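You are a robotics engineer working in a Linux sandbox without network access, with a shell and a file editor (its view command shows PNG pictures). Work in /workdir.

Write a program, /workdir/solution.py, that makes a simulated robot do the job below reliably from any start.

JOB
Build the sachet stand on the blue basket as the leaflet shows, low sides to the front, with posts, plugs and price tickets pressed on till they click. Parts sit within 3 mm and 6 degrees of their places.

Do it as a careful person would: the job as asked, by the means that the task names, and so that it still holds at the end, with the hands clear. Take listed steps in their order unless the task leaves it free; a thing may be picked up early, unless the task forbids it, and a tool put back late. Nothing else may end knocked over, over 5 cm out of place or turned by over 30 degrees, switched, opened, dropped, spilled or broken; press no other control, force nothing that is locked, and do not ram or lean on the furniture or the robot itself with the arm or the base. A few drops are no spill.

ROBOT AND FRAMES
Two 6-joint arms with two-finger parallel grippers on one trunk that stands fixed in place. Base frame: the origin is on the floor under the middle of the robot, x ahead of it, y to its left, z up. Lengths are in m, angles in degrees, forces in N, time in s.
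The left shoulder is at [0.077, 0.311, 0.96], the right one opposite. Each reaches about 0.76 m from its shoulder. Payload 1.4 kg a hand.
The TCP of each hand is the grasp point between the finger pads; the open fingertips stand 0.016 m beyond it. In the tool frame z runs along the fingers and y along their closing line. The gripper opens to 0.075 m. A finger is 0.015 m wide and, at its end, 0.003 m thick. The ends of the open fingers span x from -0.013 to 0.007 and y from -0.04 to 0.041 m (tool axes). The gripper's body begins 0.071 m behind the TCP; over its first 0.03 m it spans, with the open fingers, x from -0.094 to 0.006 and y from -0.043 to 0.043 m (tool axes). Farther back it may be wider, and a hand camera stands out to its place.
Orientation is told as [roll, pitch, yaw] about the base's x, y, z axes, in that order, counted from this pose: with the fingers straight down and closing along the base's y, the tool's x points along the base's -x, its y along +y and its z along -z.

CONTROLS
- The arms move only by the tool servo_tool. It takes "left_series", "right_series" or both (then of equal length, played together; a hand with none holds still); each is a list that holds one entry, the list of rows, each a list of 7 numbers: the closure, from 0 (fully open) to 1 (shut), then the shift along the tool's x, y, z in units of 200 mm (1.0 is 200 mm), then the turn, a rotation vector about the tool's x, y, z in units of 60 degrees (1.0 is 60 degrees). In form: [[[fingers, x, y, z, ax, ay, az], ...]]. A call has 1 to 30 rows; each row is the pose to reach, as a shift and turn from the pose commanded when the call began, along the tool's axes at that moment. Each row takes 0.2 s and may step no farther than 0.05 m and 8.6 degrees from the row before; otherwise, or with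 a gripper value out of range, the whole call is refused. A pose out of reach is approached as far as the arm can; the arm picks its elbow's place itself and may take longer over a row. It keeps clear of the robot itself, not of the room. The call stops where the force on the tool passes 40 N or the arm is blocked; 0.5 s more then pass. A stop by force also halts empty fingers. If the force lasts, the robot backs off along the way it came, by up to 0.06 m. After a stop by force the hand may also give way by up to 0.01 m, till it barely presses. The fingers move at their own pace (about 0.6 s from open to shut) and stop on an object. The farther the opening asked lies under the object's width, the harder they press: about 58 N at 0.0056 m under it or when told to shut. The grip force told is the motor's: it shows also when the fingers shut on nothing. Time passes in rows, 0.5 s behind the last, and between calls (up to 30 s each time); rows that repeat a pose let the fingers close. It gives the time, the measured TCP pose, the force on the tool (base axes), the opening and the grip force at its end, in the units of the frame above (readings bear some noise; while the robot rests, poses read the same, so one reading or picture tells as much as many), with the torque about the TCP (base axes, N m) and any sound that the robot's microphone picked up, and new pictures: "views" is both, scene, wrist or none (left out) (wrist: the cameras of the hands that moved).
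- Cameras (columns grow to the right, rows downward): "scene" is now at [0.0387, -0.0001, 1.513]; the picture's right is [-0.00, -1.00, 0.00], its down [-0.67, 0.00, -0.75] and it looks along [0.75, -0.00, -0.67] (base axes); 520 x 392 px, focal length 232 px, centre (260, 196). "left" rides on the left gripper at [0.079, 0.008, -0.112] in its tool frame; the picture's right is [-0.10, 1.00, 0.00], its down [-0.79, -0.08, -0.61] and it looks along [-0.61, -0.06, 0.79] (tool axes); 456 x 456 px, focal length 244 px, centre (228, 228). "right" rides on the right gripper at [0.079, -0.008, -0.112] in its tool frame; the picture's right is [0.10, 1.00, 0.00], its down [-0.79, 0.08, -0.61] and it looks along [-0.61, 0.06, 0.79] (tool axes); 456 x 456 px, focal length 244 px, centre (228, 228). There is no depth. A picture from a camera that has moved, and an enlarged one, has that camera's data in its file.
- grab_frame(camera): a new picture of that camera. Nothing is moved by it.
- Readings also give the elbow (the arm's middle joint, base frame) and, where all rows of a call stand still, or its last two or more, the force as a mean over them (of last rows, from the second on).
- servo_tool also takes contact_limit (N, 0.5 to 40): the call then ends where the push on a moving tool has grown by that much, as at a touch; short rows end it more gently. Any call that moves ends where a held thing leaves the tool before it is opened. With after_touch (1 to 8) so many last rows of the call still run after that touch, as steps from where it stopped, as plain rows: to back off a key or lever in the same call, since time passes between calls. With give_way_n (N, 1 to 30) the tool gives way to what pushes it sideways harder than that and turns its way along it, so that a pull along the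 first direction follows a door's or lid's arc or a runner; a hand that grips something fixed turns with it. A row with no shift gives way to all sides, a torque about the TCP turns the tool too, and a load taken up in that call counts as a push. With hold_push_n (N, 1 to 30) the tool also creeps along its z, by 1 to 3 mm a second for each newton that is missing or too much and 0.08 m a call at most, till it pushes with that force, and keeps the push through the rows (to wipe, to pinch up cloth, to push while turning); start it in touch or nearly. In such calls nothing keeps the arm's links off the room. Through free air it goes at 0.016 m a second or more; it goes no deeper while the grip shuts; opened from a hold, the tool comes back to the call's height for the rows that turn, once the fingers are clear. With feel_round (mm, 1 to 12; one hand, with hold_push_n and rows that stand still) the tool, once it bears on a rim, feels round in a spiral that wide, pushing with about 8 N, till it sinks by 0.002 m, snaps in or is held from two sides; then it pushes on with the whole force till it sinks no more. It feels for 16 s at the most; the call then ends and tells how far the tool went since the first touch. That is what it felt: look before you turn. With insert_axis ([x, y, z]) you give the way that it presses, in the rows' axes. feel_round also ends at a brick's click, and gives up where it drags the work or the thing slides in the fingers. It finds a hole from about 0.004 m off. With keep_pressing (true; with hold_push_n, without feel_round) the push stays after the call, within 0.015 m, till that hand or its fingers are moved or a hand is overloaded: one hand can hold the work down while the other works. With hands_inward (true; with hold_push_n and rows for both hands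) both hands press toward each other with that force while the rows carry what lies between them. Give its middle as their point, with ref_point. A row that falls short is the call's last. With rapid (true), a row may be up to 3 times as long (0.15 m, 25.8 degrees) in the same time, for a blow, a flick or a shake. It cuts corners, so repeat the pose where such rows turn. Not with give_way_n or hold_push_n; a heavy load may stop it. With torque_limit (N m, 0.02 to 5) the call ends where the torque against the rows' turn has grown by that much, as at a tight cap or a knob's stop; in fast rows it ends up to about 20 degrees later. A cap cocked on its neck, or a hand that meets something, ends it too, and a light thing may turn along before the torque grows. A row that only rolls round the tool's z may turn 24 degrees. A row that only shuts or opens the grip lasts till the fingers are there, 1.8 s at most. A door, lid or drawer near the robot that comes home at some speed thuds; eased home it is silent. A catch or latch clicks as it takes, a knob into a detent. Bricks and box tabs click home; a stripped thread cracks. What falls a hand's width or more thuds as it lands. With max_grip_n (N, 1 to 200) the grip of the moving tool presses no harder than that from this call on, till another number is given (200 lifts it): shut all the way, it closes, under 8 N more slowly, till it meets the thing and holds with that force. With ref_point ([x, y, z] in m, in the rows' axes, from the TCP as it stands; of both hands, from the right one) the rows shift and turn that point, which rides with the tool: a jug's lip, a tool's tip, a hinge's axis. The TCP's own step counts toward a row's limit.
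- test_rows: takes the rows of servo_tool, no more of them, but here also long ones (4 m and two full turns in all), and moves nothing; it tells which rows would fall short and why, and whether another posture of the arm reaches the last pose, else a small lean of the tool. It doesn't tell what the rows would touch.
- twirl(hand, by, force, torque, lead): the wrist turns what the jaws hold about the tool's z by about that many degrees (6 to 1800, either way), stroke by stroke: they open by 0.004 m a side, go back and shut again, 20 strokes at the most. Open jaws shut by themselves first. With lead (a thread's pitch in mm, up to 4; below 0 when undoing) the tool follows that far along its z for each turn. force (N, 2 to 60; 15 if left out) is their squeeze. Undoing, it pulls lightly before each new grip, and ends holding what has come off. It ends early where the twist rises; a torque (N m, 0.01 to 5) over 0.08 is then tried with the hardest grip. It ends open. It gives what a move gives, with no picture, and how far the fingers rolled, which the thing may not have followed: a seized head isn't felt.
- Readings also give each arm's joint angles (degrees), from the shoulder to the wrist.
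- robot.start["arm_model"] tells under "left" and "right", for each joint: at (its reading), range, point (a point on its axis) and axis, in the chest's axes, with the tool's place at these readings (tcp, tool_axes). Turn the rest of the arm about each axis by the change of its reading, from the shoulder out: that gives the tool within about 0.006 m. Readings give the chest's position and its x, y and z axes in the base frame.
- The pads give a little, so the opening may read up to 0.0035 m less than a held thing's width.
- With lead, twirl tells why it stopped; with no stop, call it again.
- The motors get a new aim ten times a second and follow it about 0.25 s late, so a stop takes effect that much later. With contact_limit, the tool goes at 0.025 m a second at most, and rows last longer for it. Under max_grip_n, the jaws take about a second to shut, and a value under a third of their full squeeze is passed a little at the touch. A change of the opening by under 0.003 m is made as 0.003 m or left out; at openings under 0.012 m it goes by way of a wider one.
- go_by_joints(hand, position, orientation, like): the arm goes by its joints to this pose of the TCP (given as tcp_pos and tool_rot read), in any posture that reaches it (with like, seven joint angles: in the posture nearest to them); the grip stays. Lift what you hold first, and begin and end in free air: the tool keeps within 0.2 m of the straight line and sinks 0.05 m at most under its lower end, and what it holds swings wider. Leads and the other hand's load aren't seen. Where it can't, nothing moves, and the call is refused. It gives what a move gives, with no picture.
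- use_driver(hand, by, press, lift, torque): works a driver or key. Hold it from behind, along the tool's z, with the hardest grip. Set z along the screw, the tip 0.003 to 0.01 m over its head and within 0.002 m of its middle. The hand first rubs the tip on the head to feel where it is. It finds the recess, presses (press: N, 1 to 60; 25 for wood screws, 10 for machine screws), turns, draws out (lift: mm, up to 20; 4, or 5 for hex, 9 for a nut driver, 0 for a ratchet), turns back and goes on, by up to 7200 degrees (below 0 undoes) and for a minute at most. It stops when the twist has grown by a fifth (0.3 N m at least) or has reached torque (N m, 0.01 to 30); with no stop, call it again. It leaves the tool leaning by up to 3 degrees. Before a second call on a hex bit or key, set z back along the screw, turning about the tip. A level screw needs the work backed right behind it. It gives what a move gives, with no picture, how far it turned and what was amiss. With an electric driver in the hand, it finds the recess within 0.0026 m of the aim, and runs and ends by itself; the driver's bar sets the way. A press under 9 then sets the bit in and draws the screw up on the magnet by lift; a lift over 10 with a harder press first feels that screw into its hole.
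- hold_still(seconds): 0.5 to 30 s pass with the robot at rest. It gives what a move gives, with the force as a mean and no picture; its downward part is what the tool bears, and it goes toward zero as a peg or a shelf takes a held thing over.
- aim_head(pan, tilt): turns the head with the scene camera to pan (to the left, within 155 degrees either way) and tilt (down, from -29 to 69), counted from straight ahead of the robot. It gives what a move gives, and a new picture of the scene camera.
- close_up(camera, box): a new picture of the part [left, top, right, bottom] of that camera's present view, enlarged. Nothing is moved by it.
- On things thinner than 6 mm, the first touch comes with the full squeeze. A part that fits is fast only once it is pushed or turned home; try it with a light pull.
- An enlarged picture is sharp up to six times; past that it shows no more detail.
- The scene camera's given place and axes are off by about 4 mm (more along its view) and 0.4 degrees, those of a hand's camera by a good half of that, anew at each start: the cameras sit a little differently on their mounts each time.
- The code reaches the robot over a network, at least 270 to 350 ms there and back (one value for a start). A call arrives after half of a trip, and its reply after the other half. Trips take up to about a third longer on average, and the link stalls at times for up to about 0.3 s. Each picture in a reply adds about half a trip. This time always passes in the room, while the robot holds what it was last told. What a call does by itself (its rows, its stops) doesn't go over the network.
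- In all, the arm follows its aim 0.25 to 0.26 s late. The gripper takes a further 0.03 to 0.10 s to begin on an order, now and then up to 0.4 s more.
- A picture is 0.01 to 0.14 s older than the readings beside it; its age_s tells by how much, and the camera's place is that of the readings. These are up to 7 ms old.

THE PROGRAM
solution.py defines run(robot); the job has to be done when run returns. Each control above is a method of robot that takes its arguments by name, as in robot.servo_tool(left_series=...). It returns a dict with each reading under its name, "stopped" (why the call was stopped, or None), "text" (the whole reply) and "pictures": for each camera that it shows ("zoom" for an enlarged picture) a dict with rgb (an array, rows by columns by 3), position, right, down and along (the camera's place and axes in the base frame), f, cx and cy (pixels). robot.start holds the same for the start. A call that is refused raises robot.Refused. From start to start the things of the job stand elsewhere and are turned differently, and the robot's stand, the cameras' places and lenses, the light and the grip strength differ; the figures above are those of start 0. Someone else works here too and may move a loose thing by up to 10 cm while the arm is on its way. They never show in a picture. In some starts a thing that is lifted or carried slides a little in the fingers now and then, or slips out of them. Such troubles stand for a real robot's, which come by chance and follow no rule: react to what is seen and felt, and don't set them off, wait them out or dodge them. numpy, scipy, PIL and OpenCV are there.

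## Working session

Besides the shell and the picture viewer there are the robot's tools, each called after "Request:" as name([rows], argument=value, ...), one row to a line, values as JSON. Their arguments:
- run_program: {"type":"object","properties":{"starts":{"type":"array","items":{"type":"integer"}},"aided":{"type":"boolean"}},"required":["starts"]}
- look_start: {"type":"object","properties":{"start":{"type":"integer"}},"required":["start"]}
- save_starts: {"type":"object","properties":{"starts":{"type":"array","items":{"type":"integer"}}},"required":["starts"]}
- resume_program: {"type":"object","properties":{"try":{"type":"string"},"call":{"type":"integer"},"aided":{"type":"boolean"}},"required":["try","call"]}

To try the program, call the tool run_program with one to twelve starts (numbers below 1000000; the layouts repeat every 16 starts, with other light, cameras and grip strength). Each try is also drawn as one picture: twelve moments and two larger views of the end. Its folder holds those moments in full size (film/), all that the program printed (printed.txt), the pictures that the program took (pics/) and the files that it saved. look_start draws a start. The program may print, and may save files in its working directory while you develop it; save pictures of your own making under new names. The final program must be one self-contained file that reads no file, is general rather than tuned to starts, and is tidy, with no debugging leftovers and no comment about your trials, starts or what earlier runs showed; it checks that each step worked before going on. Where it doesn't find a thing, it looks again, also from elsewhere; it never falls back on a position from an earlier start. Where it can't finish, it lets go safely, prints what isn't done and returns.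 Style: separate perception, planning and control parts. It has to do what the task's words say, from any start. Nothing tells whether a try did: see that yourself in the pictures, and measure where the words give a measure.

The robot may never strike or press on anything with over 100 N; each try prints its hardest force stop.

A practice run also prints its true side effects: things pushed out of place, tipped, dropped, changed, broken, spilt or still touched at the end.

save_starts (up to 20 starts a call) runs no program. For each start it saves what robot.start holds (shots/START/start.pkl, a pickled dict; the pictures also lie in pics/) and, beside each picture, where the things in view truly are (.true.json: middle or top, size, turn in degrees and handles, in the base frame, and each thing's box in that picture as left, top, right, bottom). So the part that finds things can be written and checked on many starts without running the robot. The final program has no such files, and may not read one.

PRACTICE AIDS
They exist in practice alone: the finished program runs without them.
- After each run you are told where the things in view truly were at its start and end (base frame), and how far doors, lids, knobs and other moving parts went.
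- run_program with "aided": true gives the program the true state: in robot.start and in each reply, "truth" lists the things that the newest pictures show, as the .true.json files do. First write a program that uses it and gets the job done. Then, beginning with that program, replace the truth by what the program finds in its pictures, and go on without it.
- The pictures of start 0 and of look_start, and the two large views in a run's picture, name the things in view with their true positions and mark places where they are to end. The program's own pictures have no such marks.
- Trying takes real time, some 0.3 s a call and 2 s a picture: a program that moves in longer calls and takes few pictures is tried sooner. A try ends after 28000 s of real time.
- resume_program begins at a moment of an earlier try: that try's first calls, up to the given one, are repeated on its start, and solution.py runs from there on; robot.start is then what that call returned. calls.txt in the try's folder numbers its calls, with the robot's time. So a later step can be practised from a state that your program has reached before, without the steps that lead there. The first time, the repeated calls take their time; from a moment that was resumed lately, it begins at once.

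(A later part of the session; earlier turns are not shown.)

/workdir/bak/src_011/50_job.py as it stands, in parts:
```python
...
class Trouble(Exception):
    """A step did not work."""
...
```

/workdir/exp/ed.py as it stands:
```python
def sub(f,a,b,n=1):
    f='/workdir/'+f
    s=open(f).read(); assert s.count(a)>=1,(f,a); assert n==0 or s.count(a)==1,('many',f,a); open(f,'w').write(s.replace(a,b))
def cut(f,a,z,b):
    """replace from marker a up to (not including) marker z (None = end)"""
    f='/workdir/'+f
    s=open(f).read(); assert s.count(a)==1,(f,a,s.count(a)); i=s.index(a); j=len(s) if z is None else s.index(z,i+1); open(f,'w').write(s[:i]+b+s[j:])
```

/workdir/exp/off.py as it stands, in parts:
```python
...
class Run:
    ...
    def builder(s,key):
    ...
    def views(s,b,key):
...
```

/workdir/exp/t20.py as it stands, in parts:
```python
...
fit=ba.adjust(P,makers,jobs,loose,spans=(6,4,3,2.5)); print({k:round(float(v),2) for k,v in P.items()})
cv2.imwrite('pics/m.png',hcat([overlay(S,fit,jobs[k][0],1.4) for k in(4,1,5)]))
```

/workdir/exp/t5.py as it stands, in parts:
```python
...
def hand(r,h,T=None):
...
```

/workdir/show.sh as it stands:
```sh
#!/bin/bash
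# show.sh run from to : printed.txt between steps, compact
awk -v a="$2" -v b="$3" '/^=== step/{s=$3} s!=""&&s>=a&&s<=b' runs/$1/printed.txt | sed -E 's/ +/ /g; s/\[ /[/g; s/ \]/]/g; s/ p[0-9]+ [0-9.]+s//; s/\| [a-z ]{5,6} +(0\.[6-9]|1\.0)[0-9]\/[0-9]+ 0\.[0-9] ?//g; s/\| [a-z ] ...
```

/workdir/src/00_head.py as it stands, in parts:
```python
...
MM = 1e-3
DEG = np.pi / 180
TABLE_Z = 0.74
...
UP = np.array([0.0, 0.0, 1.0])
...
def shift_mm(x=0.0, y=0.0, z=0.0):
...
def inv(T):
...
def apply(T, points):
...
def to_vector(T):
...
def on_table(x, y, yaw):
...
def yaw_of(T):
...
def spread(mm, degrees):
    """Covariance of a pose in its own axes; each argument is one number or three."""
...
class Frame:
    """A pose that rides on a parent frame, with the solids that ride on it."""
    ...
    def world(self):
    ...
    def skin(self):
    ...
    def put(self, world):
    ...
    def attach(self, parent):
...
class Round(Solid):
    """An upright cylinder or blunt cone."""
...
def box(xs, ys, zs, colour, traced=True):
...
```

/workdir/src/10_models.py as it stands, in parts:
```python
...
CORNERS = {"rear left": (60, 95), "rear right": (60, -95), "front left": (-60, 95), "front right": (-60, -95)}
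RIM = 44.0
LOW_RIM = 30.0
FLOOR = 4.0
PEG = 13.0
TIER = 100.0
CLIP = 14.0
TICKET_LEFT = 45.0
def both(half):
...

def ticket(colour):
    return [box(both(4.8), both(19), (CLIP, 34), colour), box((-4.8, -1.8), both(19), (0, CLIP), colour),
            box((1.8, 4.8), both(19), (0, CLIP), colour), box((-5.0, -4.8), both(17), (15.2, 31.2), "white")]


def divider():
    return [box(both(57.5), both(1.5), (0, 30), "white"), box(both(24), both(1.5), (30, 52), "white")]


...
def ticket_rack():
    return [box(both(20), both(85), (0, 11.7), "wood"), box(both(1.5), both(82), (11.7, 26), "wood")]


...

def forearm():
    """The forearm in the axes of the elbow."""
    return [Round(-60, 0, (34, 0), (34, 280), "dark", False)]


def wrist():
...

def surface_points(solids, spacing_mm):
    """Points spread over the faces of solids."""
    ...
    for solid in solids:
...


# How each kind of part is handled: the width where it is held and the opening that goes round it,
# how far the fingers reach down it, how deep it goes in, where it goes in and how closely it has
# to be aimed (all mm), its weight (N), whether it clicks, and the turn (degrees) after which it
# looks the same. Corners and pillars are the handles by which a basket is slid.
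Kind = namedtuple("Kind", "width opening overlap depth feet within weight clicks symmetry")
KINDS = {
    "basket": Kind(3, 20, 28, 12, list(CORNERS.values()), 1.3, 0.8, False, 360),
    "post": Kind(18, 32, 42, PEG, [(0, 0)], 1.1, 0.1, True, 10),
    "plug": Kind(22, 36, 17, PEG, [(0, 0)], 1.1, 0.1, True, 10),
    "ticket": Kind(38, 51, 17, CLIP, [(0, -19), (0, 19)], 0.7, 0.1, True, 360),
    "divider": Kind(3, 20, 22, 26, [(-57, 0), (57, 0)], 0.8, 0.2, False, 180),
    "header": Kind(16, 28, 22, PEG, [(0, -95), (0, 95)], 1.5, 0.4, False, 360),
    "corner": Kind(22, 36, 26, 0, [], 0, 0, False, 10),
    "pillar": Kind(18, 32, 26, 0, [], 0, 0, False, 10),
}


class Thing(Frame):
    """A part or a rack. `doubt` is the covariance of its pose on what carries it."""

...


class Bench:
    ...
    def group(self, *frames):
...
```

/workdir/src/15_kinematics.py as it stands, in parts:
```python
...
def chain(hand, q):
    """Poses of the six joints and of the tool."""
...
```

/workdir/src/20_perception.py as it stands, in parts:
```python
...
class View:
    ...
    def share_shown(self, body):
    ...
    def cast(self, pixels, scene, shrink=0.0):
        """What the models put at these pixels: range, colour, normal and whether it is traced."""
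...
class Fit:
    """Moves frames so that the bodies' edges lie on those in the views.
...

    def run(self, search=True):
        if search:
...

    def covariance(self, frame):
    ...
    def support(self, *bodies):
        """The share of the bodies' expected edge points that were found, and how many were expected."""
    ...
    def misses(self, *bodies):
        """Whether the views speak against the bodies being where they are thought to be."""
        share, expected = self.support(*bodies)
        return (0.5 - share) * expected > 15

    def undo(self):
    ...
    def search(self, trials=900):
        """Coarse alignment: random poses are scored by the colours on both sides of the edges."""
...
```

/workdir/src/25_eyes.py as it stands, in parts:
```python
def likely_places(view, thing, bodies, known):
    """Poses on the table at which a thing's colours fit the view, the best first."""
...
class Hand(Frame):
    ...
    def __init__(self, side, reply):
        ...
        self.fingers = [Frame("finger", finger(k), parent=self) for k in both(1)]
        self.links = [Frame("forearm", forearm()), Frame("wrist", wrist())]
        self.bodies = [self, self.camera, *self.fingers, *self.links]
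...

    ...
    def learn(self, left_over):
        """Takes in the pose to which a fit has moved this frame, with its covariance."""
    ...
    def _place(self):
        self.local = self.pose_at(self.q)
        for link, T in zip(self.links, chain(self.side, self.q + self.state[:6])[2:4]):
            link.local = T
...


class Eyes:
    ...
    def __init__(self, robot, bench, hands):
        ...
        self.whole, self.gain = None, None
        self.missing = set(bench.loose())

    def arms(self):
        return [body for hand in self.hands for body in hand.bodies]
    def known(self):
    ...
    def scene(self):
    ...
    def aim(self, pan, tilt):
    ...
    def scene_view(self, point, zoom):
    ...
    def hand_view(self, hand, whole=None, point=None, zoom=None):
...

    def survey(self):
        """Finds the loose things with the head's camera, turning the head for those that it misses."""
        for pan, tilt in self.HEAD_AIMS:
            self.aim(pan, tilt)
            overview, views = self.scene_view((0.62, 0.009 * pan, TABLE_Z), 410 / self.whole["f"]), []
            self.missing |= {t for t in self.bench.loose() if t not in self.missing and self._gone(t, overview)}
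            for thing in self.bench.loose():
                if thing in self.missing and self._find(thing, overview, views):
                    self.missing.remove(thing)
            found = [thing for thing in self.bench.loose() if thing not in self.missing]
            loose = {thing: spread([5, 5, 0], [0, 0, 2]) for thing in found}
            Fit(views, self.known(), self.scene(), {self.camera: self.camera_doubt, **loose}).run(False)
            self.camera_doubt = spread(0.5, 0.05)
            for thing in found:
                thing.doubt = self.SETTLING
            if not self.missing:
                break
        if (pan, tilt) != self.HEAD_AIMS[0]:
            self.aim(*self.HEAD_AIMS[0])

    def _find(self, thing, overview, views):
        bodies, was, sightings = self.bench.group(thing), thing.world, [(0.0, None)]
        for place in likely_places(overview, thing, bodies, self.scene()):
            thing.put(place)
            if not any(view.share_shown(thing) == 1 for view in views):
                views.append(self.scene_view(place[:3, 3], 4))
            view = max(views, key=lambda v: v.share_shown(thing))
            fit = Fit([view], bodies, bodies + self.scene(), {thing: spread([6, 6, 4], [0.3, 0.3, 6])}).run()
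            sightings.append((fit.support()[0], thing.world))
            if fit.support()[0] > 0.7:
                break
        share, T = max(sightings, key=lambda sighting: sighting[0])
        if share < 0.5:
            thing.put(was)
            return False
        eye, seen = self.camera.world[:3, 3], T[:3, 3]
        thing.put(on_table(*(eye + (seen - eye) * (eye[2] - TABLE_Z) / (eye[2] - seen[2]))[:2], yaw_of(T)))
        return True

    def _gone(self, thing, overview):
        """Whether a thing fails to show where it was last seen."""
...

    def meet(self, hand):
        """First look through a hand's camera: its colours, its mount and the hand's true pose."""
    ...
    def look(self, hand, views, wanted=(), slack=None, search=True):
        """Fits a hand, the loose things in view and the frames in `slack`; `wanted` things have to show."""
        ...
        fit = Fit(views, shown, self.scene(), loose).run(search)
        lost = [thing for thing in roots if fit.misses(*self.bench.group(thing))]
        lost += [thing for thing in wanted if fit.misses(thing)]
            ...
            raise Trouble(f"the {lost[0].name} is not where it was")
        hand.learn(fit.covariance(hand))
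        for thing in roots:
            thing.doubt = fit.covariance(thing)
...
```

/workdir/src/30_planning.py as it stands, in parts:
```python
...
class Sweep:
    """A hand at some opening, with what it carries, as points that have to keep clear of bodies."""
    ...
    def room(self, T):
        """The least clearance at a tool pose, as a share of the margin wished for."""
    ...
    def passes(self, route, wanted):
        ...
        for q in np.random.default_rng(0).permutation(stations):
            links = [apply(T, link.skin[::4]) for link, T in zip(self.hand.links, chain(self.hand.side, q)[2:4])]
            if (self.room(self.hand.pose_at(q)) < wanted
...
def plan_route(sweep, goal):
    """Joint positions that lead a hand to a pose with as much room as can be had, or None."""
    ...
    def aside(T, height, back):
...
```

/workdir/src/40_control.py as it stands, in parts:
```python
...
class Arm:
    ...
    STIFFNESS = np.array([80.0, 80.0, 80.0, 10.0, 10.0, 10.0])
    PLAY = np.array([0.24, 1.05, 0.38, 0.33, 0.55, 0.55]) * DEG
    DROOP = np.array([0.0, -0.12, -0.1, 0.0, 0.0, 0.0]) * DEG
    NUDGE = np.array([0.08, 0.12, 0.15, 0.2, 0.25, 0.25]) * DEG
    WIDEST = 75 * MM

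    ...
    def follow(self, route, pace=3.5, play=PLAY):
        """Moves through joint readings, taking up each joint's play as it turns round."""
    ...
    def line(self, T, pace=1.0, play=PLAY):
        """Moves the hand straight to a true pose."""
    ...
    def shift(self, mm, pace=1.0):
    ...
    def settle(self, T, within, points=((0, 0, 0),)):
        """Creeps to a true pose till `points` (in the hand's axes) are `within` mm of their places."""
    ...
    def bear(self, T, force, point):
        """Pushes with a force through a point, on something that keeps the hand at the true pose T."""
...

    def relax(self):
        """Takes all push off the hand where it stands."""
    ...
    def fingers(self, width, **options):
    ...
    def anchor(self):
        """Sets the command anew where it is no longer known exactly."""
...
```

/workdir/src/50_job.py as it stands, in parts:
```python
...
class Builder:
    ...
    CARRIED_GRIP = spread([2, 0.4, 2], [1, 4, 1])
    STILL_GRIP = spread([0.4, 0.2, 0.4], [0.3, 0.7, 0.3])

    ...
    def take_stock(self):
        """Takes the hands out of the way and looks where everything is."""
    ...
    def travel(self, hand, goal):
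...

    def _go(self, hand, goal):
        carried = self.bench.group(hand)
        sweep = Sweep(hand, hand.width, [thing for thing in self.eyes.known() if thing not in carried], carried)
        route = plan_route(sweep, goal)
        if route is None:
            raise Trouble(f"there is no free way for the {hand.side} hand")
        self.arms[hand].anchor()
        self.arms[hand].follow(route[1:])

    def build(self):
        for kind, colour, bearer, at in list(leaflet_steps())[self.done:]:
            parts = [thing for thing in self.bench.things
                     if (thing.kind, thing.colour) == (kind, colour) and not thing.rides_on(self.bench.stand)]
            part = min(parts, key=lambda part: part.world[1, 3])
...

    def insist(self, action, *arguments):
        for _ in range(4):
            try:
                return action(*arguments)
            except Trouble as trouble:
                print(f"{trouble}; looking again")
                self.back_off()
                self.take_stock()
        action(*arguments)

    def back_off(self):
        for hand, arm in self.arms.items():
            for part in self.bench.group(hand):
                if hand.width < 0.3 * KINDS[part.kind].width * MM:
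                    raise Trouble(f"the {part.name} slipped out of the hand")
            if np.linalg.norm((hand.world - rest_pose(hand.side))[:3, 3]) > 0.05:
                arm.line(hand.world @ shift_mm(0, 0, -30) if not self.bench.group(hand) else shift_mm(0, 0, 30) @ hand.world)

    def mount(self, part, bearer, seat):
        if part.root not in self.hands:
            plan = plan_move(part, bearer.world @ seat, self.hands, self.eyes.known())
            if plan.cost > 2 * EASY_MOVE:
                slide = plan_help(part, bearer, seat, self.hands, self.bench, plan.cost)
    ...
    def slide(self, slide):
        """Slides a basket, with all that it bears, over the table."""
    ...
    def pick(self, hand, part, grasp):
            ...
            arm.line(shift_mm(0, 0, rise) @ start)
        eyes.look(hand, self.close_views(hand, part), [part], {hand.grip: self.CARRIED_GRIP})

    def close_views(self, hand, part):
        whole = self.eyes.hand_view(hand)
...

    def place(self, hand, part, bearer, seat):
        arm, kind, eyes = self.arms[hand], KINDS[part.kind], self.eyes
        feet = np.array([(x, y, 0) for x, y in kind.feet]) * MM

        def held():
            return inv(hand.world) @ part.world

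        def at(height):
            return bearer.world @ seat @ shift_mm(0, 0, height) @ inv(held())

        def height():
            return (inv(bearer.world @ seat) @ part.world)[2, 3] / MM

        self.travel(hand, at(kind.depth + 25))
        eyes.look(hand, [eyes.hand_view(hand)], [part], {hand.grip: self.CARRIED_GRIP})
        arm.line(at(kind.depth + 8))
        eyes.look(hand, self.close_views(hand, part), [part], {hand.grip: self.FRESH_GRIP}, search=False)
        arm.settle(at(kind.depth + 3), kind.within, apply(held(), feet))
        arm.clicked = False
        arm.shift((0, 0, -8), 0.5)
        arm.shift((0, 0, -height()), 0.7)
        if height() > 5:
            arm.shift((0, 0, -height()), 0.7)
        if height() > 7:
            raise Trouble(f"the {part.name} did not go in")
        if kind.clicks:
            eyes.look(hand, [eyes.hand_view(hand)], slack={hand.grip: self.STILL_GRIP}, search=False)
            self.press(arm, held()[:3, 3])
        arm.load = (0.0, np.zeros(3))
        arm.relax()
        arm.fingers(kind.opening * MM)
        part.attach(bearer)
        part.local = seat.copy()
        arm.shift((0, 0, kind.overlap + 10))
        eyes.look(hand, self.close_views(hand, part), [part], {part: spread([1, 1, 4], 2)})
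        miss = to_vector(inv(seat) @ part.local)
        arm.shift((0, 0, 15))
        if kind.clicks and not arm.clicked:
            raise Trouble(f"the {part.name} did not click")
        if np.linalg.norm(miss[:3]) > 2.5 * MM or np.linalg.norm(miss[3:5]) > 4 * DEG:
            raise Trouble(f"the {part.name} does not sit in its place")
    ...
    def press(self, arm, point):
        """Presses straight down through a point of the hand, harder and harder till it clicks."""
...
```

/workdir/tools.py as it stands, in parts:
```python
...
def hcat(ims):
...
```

```bash
cd /workdir && ./py - <<'EOF'
from ed import *
f='src/10_models.py'
sub(f,'LOW_RIM = 30.0','LOW_RIM = 29.4')
sub(f,'CLIP = 14.0','CLIP = 13.2')
cut(f,'def ticket(colour)','def divider()','''def ticket(colour):
    return [box(both(4.7), both(18.9), (CLIP, 33.2), colour), box((-5.3, -4), both(17.1), (15.8, 31.2), "white"),
            *(box((k * 1.8, k * 4.7), both(18.9), (0, CLIP), colour) for k in both(1))]


''')
sub(f,'(0, 11.7), "wood"), box(both(1.5), both(82), (11.7, 26)','(0, 11.2), "wood"), box(both(1.3), both(82), (11.2, 23.3)')
sub(f,'1.3, 0.8, False','1.3, 1.4, False'); sub(f,'1.5, 0.4, False','1.5, 0.55, False'); sub(f,'0.8, 0.2, False','0.8, 0.15, False')
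cut(f,'def forearm():','def surface_points','''def arm_links():
    """Upper arm, forearm and wrist, each in the axes of the joint that moves it."""
    return [[box(both(40), both(42), (-40, 300), "dark", False)],
            [Round(-60, 0, (34, 0), (34, 280), "dark", False), box((-95, 40), both(42), (-40, 110), "dark", False)],
            [box(both(45), both(40), (-30, 105), "dark", False)]]


''')
f='src/25_eyes.py'
sub(f,'[Frame("forearm", forearm()), Frame("wrist", wrist())]','[Frame("link", solids) for solids in arm_links()]')
sub(f,'self.state[:6])[2:4])','self.state[:6])[1:])')
sub('src/30_planning.py','links = [apply(T, link.skin[::4]) for link, T in zip(self.hand.links, chain(self.hand.side, q)[2:4])]','links = [apply(T, link.skin[::5]) for link, T in zip(self.hand.links[1:], chain(self.hand.side, q)[2:])]')
f='src/40_control.py'
sub(f,'[0.24, 1.05, 0.38, 0.33, 0.55, 0.55]','[0.21, 0.97, 0.42, 0.42, 0.48, 0.42]'); sub(f,'[0.0, -0.12, -0.1, 0.0, 0.0, 0.0]','[0.0, -0.2, 0.0, -0.05, 0.0, 0.0]')
from off import *
r=Run('012_start3')
for k in('step0','step6'): b=r.builder(k); print(b.bench.baskets['red'].world[:3,3])
ims=[]
for run,k in(('012_start0','fit029'),('012_start4','fit031'),('012_start12','fit068'),('012_start10','fit029')):
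    r=Run(run); b=r.builder(k); h,vs=r.views(b,k); v=vs[-1]
    px=np.mgrid[0:520:2,0:392:2].reshape(2,-1).T; m=np.isfinite(v.cast(px,b.eyes.arms())[0]).reshape(260,196).T.astype(np.uint8)
    im=np.clip(v.rgb,0,255).astype(np.uint8)[:,:,::-1].copy(); cs,_=cv2.findContours(cv2.resize(m,(520,392),interpolation=0),cv2.RETR_LIST,1); cv2.drawContours(im,cs,-1,(255,0,255),1); ims.append(im)
cv2.imwrite('pics/m.png',hcat(ims))
EOF
```

```text
[0.69 0.21 0.74]
[0.69 0.21 0.74]
```

View /workdir/pics/m.png

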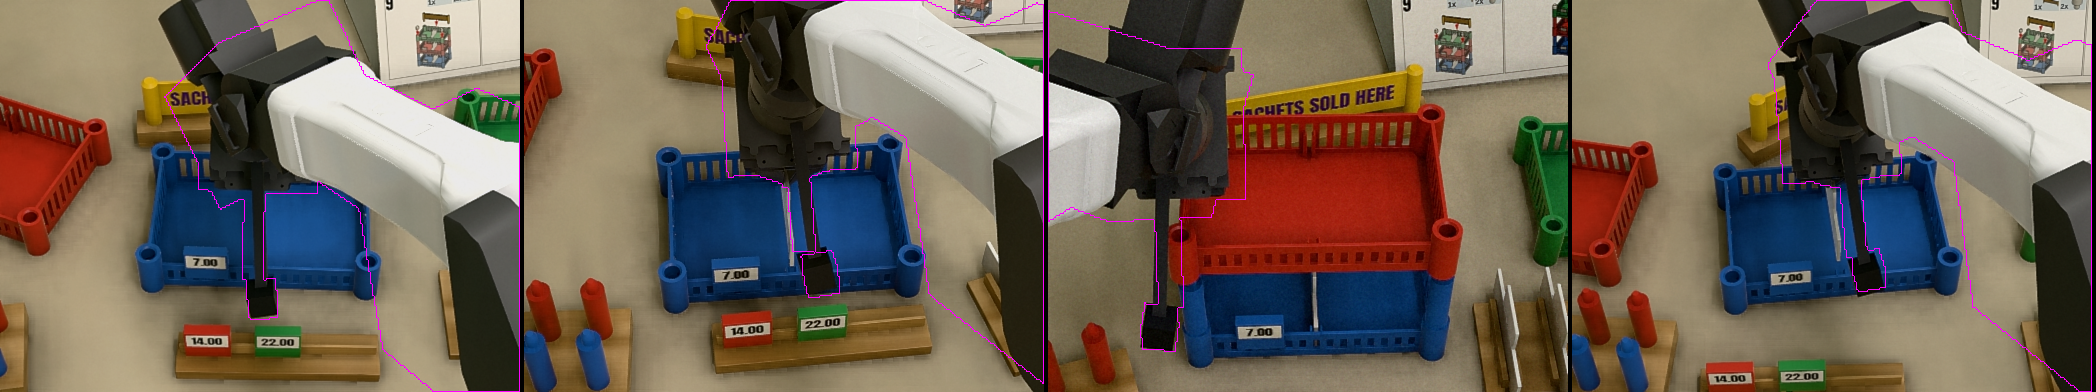

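```bash
cd /workdir && cat > exp/sup.py <<'EOF'
import sys,re,pickle,numpy as np
for run in sys.argv[1:]:
    run=run.replace('runs/',''); o=[]
    for l in open(f'/workdir/runs/{run}/printed.txt'):
        if l.startswith('   fit'):
            for p in l.split('|')[1:]:
                m=re.search(r'(\d\.\d\d)/(\d+)',p)
                if m: o.append((round((0.65-float(m[1]))*int(m[2])),l.split()[0][3:],p[1:7].strip(),m[0]))
    st,log=pickle.load(open(f'/workdir/runs/{run}/log.pkl','rb'))
    g=[np.median([r[h+'_grasp_force'] for a,k,r in log if r.get(h+'_grasp_force',0)>15] or [0]) for h in('left','right')]
    print(run,np.round(g),' '.join('%d:%s:%s:%s'%x for x in sorted(o,reverse=True)[:7]))
EOF
./py exp/sup.py runs/012_start{3,12} runs/011_start11 ; ./py exp/sup.py runs/012_start{0,4,10,14} | cut -c1-30
```

```text
012_start3 [59. 59.] 27:143:blue b:0.52/208 24:114:header:0.24/58 21:098:header:0.54/188 19:150:header:0.50/125 19:030:divide:0.58/268 18:142:blue b:0.56/200 18:116:header:0.40/73
012_start12 [60. 60.] 109:077:red ti:0.32/330 16:060:grip [:0.56/173 12:052:grip [:0.58/165 12:046:blue p:0.58/177 11:053:grip [:0.39/41 8:061:grip [:0.47/45 8:057:header:0.27/22
011_start11 [ 0. 58.] 5:039:grip [:0.30/14 4:037:grip [:0.49/28 3:050:blue p:0.58/43 3:046:grip [:0.35/9 3:038:grip [:0.62/109 2:047:grip [:0.56/22 2:044:grip [:0.33/7
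012_start0 [58. 58.] 63:051:di
012_start4 [ 0. 56.] 56:065:di
012_start10 [ 0. 55.] 97:073:d
012_start14 [ 0. 52.] 400:040:
```

```bash
cd /workdir && ./show.sh 012_start3 16 17 | head -40; ./py mont.py pics/m.png 3 0.8 runs/012_start3/fit14{2,3,4}.jpg
```

```text
=== step 16 yellow header call 655 time 1538.1 cpu 183
 hold right yellow header tilt 68 hd 30 [-11 -101 59] q [1 77 43 -6 -33 -17]
 fit148 c659 0.89/255 | right [-0.3 -3.7 -2][0.6 0.3 0.4] 
 settle 3 [-0.1 -1.6 0.3] [0 0.2 0.2]
 fit149 c664 0.66/313 | right [-0.1 0.9 0.1][-0.1 0.2 0.1] 
 settle 4 [-0.3 0.2 -0.3] [-0.2 0.3 0.1]
 width 0.0147
 fit150 c670 0.71/320 | right [1.1 -0.1 -0.4][-0.1 0.1 0] | blue b 0.85/67 1.3 | header 0.50/125 2.3 | grip [-1.4 0.5 0.1][0.7 0.8 1] 0.84/128
 fit151 c675 0.83/1077 | right [0 1.2 0.9][-0.1 0 -0.2] | blue b 0.83/780 1.2 | header 0.95/128 1.8 | grip [-0.5 0.2 0.7][0 0.2 -0.2] 0.78/169
 fit152 c677 0.84/272 | right [-0.1 -1.7 0.3][0.3 -0.2 0] | grip [-0.1 -0.1 -0.5][0.1 1.2 0.5] 0.87/149
 seen c677 [0.1 -2.8 43.4] [0.8 -0.1 -1.2] F 
 fit153 c680 0.80/932 | right [-0.8 -0.2 0.4][-0.1 -0.1 -0.1] | grip [-0.4 0 0.8][-0.2 -0.1 -0.3] 0.66/328
 seen c680 [0.9 1.9 24.3] [-0.6 0.1 1] F 
 settle 5 [-0.8 -0.8 1] [0.3 0 0.1]
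 settle c685 [-0.3 -0.7 17.1] [0 0 -0.3] F [6.1 0.2 1.5]
 shift c686 [0.6 -0.3 11.1] [-0.3 -0.1 -0.3] F [2.4 0.3 1.2]
 shift c687 [1.3 -0.1 -0.1] [-0.3 0 -0.2] F [1.2 0.1 1.7]
 fingers c689 [1.2 -1.1 0.5] [-0.2 0 -0.2] F [-0.5 -0.8 -0.3]
 shift c690 [0 0 0] [0 0 0] F [-5.5 -0.5 -2.5]
 fit154 c692 0.76/940 | right [-0.4 1.4 0.3][-0.2 0 -0.1] 
 seen c692 [0.3 0 0.3] [0.3 0.1 -0.1] F 
 shift c693 [0.3 0 0.3] [0.3 0.1 -0.1] F [-6.5 -1.2 -1.6]
=== step 17 white plug call 693 time 1622.1 cpu 189
 hold right white plug tilt 44 hd 0 [-7 0 32] q [-10 27 134 -26 7 6]
 fit155 c697 0.86/275 | right [0 2.3 0.3][-0.7 0 0.2] 
 settle 1 [-1.8 -0.3 -1] [0.1 0.3 0.1]
 fit156 c700 0.81/273 | right [0.1 -1.5 0][0.2 0.1 0.2] | header 0.55/20 0.4 
 settle 2 [1.2 0.2 0.9] [0.3 -0.1 0.1]
 width 0.0204
 fit157 c704 0.78/265 | right [0.9 -0.2 -0.1][0 0.1 0] | grip [-1.2 -0.1 -0.8][0.2 -0.8 -0.1] 0.79/19
 fit158 c710 0.90/897 | right [-0.6 -0.4 0.5][0 -0.1 0.1] | divide 0.85/389 1.1 | plug r 0.99/353 1.5 | grip [1 0.1 -1.5][-0.1 -1.2 0] 0.85/132
 fit159 c714 0.86/402 | right [0.9 -0.7 -0.2][0.6 0.2 -0.6] | grip [-0.2 0 0.5][0 -1.5 0] 0.77/31
 seen c714 [-0.2 -1.7 36.8] [-1 0.4 0] F 
 fit160 c718 0.78/1305 | right [0 3.6 0.9][0 0.1 0] | post r 1.00/28 1.6 | grip [0.4 0.1 -0.8][0 1.4 -0.1] 0.83/153
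 seen c718 [-1.1 0.7 21.1] [1.1 0.5 0.3] F 
 settle 3 [-0.2 -0.2 -0.1] [0 -0.2 0.3]
 settle c721 [-0.2 0 15.9] [-0.1 -0.3 -0.2] F [6.4 5.6 2.7]
 shift c722 [0 0.6 11.2] [0 -0.4 -0.2] F [9.1 5.9 3.9]
 shift c723 [0.1 1.2 4.5] [-0.3 -0.6 -0.2] F [5.8 3.9 2.4]
 fit161 c724 0.76/431 | right [0.5 -0.9 -0.1][0.1 0.1 0.2] | grip [0 0 0][0 0 0] 0.72/18
```

View /workdir/pics/m.png

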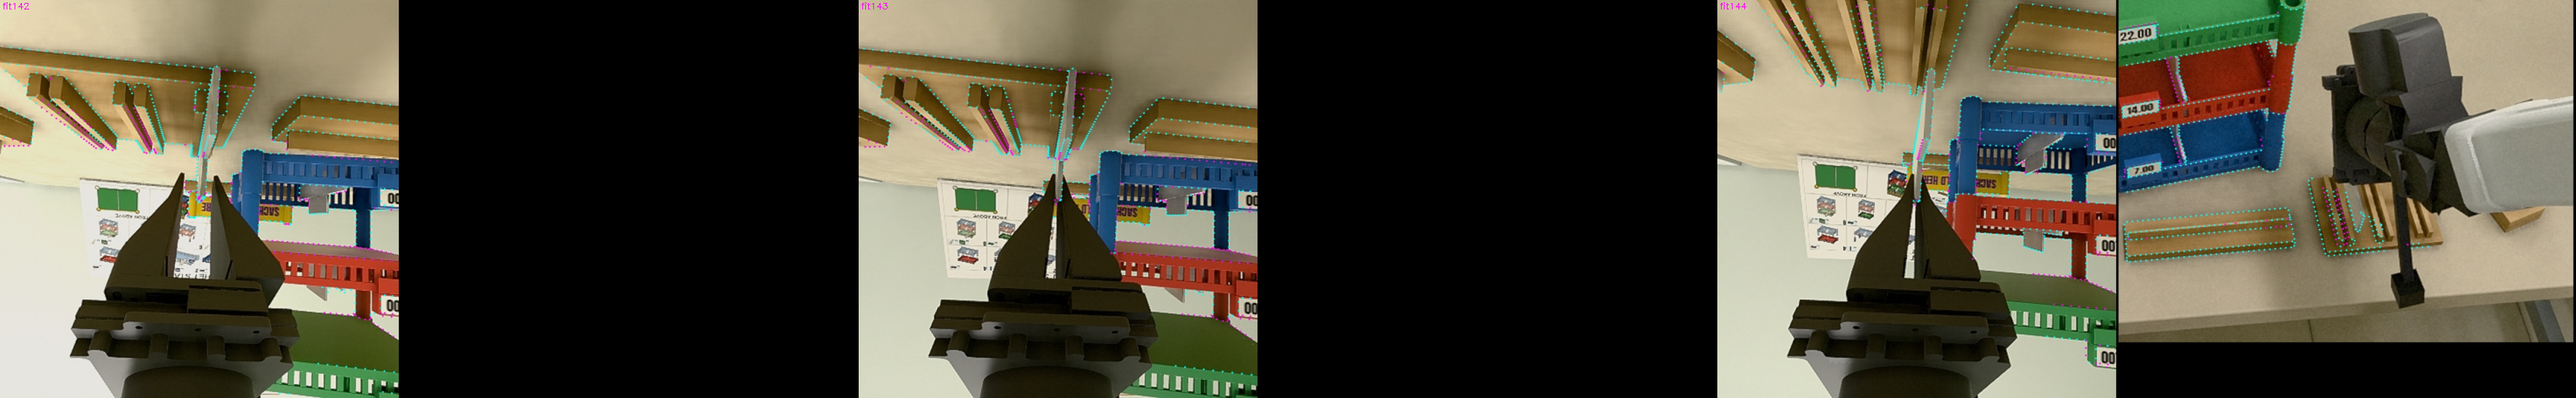

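```bash
cd /workdir && ./py - <<'EOF'
from ed import *
f='src/10_models.py'
sub(f,'''[box(both(45), both(40), (-30, 105), "dark", False)]]''','''[box(both(40), both(38), (-30, 105), "dark", False), box((-105, 0), both(32), (40, 105), "dark", False)]]''')
cut(f,'# How each kind','''class Thing''','''# How each kind of part is handled: the width where it is held and the opening that goes round it,
# how far the fingers reach down it, how deep it goes in, where it goes in and how closely it has
# to be aimed, the height of the face that takes a push if it has to click (all mm), its weight (N)
# and the turn (degrees) after which it looks the same. Baskets are slid by corners or pillars.
Kind = namedtuple("Kind", "width opening overlap depth feet within shoulder weight symmetry")
KINDS = {
    "basket": Kind(3, 20, 28, 12, list(CORNERS.values()), 1.3, None, 1.4, 360),
    "post": Kind(18, 32, 42, PEG, [(0, 0)], 1.1, 69, 0.1, 10),
    "plug": Kind(22, 36, 17, PEG, [(0, 0)], 1.1, 31, 0.1, 10),
    "ticket": Kind(38, 51, 17, 14, [(0, -19), (0, 19)], 0.7, 34, 0.1, 360),
    "divider": Kind(3, 20, 22, 26, [(-57, 0), (57, 0)], 0.8, None, 0.15, 180),
    "header": Kind(16, 28, 22, PEG, [(0, -95), (0, 95)], 1.5, None, 0.55, 360),
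    "corner": Kind(22, 36, 26, 0, [], 0, None, 0, 10),
    "pillar": Kind(18, 32, 26, 0, [], 0, None, 0, 10),
}


''')
sub('src/20_perception.py','(0.5 - share) * expected > 15','(0.55 - share) * expected > 16')

f='src/25_eyes.py'
sub(f,'''        self.missing = set(bench.loose())
''','''        self.missing = set(bench.loose())
        self.unsure = False
''')
cut(f,'''    def survey(''','''    def meet(''','''    def survey(self):
        """Finds all loose things with the head's camera, turning the head for those that it misses."""
        self.missing, self.unsure = set(self.bench.loose()), False
        for pan, tilt in self.HEAD_AIMS:
            self.aim(pan, tilt)
            overview, views = self.scene_view((0.62, 0.009 * pan, TABLE_Z), 410 / self.whole["f"]), []
            for anew, thing in itertools.product((False, True), self.bench.loose()):
                if thing in self.missing and self._find(thing, overview, views, anew):
                    self.missing.remove(thing)
            found = [thing for thing in self.bench.loose() if thing not in self.missing]
            loose = {thing: spread([5, 5, 0], [0, 0, 2]) for thing in found}
            Fit(views, self.known(), self.scene(), {self.camera: self.camera_doubt, **loose}).run(False)
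            self.camera_doubt = spread(0.3, 0.03)
            for thing in found:
                thing.doubt = self.SETTLING
            if not self.missing:
                break
        if (pan, tilt) != self.HEAD_AIMS[0]:
            self.aim(*self.HEAD_AIMS[0])

    def _find(self, thing, overview, views, anew):
        """Looks for a thing where it was last seen or, `anew`, wherever its colours show."""
        bodies, was = self.bench.group(thing), thing.world
        places = [was] if overview.share_shown(thing) and was[2, 3] else []
        best = (0.0, was)
        for place in (likely_places(overview, thing, bodies, self.scene()) if anew else []) + places:
            thing.put(place)
            if not any(view.share_shown(thing) == 1 for view in views):
                views.append(self.scene_view(place[:3, 3], 4))
            view = max(views, key=lambda v: v.share_shown(thing))
            fit = Fit([view], bodies, bodies + self.scene(), {thing: spread([6, 6, 4], [0.3, 0.3, 6])}).run()
            best = max(best, (fit.support()[0], thing.world), key=lambda sighting: sighting[0])
            if best[0] > 0.75:
                break
        if best[0] < (0.5 if anew else 0.75):
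            thing.put(was)
            return False
        eye, seen = self.camera.world[:3, 3], best[1][:3, 3]
        thing.put(on_table(*(eye + (seen - eye) * (eye[2] - TABLE_Z) / (eye[2] - seen[2]))[:2], yaw_of(best[1])))
        return True

''')
cut(f,'''        lost = [thing for thing in roots''','''        hand.learn(fit.covariance(hand))
        for thing''','''        strays = [thing for thing in roots if fit.misses(*self.bench.group(thing))]
        for thing in wanted:
            if fit.misses(thing) or thing.root in strays:
                fit.undo()
                raise Trouble(f"the {thing.name} is not where it was")
        self.unsure |= bool(strays)
''')

f='src/50_job.py'
cut(f,'''    def _go(''','''    def build(''','''    def _go(self, hand, goal):
        arm, carried = self.arms[hand], self.bench.group(hand)
        sweep = Sweep(hand, hand.width, [thing for thing in self.eyes.known() if thing not in carried], carried)
        arm.anchor()
        if sweep.room(hand.world) < 0.8:
            up, back = shift_mm(0, 0, 35) @ hand.world, hand.world @ shift_mm(0, 0, -35)
            arm.line(up if carried or sweep.room(up) > min(sweep.room(back), 0.8) else back)
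        route = plan_route(sweep, goal)
        if route is None:
            raise Trouble(f"there is no free way for the {hand.side} hand")
        arm.follow(route[1:])

''')
cut(f,'''    def insist(''','''    def mount(''','''    def insist(self, action, *arguments):
        """Carries out an action; after trouble it looks at everything again and tries anew."""
        for attempt in range(5, -1, -1):
            try:
                if self.eyes.unsure:
                    self.take_stock()
                return action(*arguments)
            except Trouble as trouble:
                if not attempt:
                    raise
                print(f"{trouble}; looking again")
                self.eyes.unsure = True
                self.check_grips()

    def check_grips(self):
        for hand in self.hands:
            for part in self.bench.group(hand):
                if hand.width < 0.3 * KINDS[part.kind].width * MM:
                    self.take_stock()
                    raise RuntimeError(f"the {part.name} slipped out of the hand")

''')
sub(f,'''        eyes.look(hand, self.close_views(hand, part), [part], {hand.grip: self.CARRIED_GRIP})

''','''        self.look_at_load(hand, part, self.close_views(hand, part), self.CARRIED_GRIP)

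    def look_at_load(self, hand, part, views, slack, *others):
        """Fits a held part, and searches wider if it has slid in the fingers."""
        try:
            self.eyes.look(hand, views, [part, *others], {hand.grip: slack}, slack is self.CARRIED_GRIP)
        except Trouble:
            self.eyes.look(hand, views, [part, *others], {hand.grip: self.SLID_GRIP})

''')
sub(f,'''    STILL_GRIP''','''    SLID_GRIP = spread([6, 0.5, 6], [1, 14, 1])
    TAPS = ((0, 0), (-1, 0), (1, 0), (-0.5, 1.2), (0.5, -1.2), (-2, 0), (2, 0))
    STILL_GRIP''')
cut(f,'''    def place(''','''def run(''','''    def place(self, hand, part, bearer, seat):
        arm, kind, eyes = self.arms[hand], KINDS[part.kind], self.eyes
        arm.clicked = False
        self.insert(hand, part, bearer, seat)
        if kind.shoulder:
            eyes.look(hand, [eyes.hand_view(hand)], slack={hand.grip: self.STILL_GRIP}, search=False)
            if np.abs((inv(bearer.world @ seat) @ part.world)[:3, 3] / (3.5, 4, 6)).max() > MM:
                raise Trouble(f"the {part.name} went down beside its place")
            arm.press(apply(inv(hand.world), part.world[:3, 3]))
        arm.load = (0.0, np.zeros(3))
        arm.relax()
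        arm.fingers(kind.opening * MM)
        part.attach(bearer)
        part.local = seat.copy()
        arm.shift((0, 0, kind.overlap + 10))
        eyes.look(hand, self.close_views(hand, part), [part], {part: spread([1, 1, 4], 2)})
        miss = to_vector(inv(seat) @ part.local)
        if kind.shoulder and not arm.clicked:
            self.tamp(hand, part)
            miss[2] = 0
        arm.shift((0, 0, 15))
        if kind.shoulder and not arm.clicked:
            raise Trouble(f"the {part.name} did not click")
        if not arm.clicked and (np.linalg.norm(miss[:3]) > 2.5 * MM or np.linalg.norm(miss[3:5]) > 4 * DEG):
            raise Trouble(f"the {part.name} does not sit in its place")
        part.local = seat.copy()

    def insert(self, hand, part, bearer, seat):
        """Lowers a held part into its seat; where it lands on a rim, it is lifted and aimed a little aside."""
        arm, kind = self.arms[hand], KINDS[part.kind]
        feet = np.array([(x, y, 0) for x, y in kind.feet]) * MM
        clear_of_rear_wall, to_rear_wall = (-6, 0.5) if part.kind == "divider" else (0, 0)

        def held():
            return inv(hand.world) @ part.world

        def at(*mm):
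            return bearer.world @ shift_mm(*mm) @ seat @ inv(held())

        def height():
            return apply(inv(bearer.world @ seat) @ part.world, feet)[:, 2].mean() / MM

        self.travel(hand, at(clear_of_rear_wall, 0, kind.depth + 28))
        self.look_at_load(hand, part, [self.eyes.hand_view(hand)], self.CARRIED_GRIP, bearer)
        arm.line(at(clear_of_rear_wall, 0, kind.depth + 10))
        for x, y in self.TAPS:
            self.look_at_load(hand, part, self.close_views(hand, part), self.FRESH_GRIP)
            arm.settle(at(x + to_rear_wall, y, kind.depth + 3.5), kind.within, apply(held(), feet))
            for way in (7, 4, 3):
                if height() > kind.depth - 4.5:
                    arm.shift((0, 0, -way), 0.5)
            if height() <= kind.depth - 4.5:
                break
            arm.relax()
            arm.line(at(0, 0, kind.depth + 8))
        else:
            raise Trouble(f"the {part.name} does not find its way in")
        for left in (12, 2.5, 4.5):
            if height() > left:
                arm.shift((0, 0, -min(height() - 0.5, 12)), 0.7)
        if height() > 7:
            raise Trouble(f"the {part.name} sticks on its way in")

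    def tamp(self, hand, part):
        """Pushes a part home with the fingertips on its shoulder, where a grip would slide."""
        arm, kind = self.arms[hand], KINDS[part.kind]
        tip = np.array([5, 0, 15.5]) * MM
        T = hand.world.copy()
        T[:3, 3] += apply(part.world, (0, 0, kind.shoulder * MM)) - apply(T, tip)
        arm.settle(shift_mm(0, 0, 6) @ T, 1.0)
        arm.fingers((11 if part.kind == "post" else 4) * MM)
        arm.line(shift_mm(0, 0, -1) @ T, 0.5)
        arm.press(tip, 33)
        arm.shift((0, 0, 20))


''')
f='src/40_control.py'
sub(f,'''    def relax(self):''','''    def press(self, point, hardest=23):
        """Presses straight down through a point of the hand, harder and harder till it clicks or gives way."""
        T = self.hand.world.copy()
        with contextlib.suppress(Stopped):
            for force in (4, 7, 10, *range(13, hardest + 1, 2)):
                if self.clicked or (T - self.hand.world)[2, 3] / MM > 5 + self.FLEX * force:
                    break
                self.bear(T, -force * UP, point)
            self.bear(T, -0.1 * UP, point)

    def relax(self):''')
sub(f,'''    WIDEST =''','''    FLEX = 0.6
    WIDEST =''')
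EOF
grep -E "bear" runs/012_start3/printed.txt | sed -E 's/ +/ /g' | awk '{printf "%s:%s,%s ", $2, $(4)$(5), $6} /bear 0/{print ""}' | cut -c1-200 | sed 's/\[//g;s/\]//g'
```

```text
4:-0.9-0.1,1.6 7:-1.50.5,0.6 10:-2.60.2,-1.4 0:-0.80.4,1.7 
4:-1.0.1,-0.3 7:-1.5-0.7,-1.6 10:-2.3-0.2,-3.1 13:-4.4-0.5,-5.9 0:-0.20.4,0.1 
4:0.4,-1.8 7:-0.-2.3,-1. 10:-0.9-2.5,-2.1 13:-3.-2.4,-3.7 16:-4.3-2.8,-5.3 0:1.4,-1.5 
4:0.21.1,0.4 7:-0.21.6,-0.9 10:-1.31.8,-2.2 13:-2.73.,-3.9 16:-4.12.2,-6.1 0:2.20.3,0.7 
4:1.3,-0.2 7:1.,0.3 10:0.2,1.3 0:1.4,-0.5 
4:-1.1-0.4,-0.4 0:-0.4-0.8,0.9 
4:0.2,-0.4 7:-0.3-0.9,-1.4 10:-1.4-0.8,-3.3 13:-3.3-1.2,-6.1 0:0.40.1,0.7 
4:-0.1-1.5,-0.3 7:-1.-1.2,-1.2 10:-2.2-1.6,-2.5 13:-3.9-1.4,-5.1 0:-0.6-1.9,-1. 
4:-0.51.4,0.4 7:-1.21.7,-0.7 10:-2.2.4,-2.1 13:-3.62.9,-4.2 16:-3.74.1,-6.3 0:0.20.9,1. 
4:0.60.6,0.6 7:-0.11.4,-0.5 10:-0.32.,-1. 13:-1.42.4,-2.1 16:-2.3.9,-4.2 0:1.0.6,0.4 
4:-1.2-0.4,1.1 7:-3.5-0.7,-0.2 10:-3.6-0.4,-1.4 13:-5.4-0.5,-3.4 16:-6.8-1.,-5. 0:-2.4-0.8,1. 
4:-2.7-3.,1. 7:-4.4-3.5,-0.2 10:-4.9-3.5,-1.7 13:-6.2-4.3,-3.2 16:-7.3-4.2,-5.2 0:-3.1-2.7,1.7 
4:-2.8-1.8,0.5 7:-3.7-1.9,-0.4 10:-3.9-1.5,-1.4 13:-4.4-2.3,-2.5 16:-5.4-2.1,-4.6 0:-2.3-1.3,0.4 
```

```bash
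cd /workdir && wc -l src/* dev.py && cat exp/opt.py
```

```text
  240 src/00_head.py
  167 src/10_models.py
   54 src/15_kinematics.py
  287 src/20_perception.py
  240 src/25_eyes.py
  234 src/30_planning.py
  137 src/40_control.py
  256 src/50_job.py
  112 dev.py
 1727 total
```

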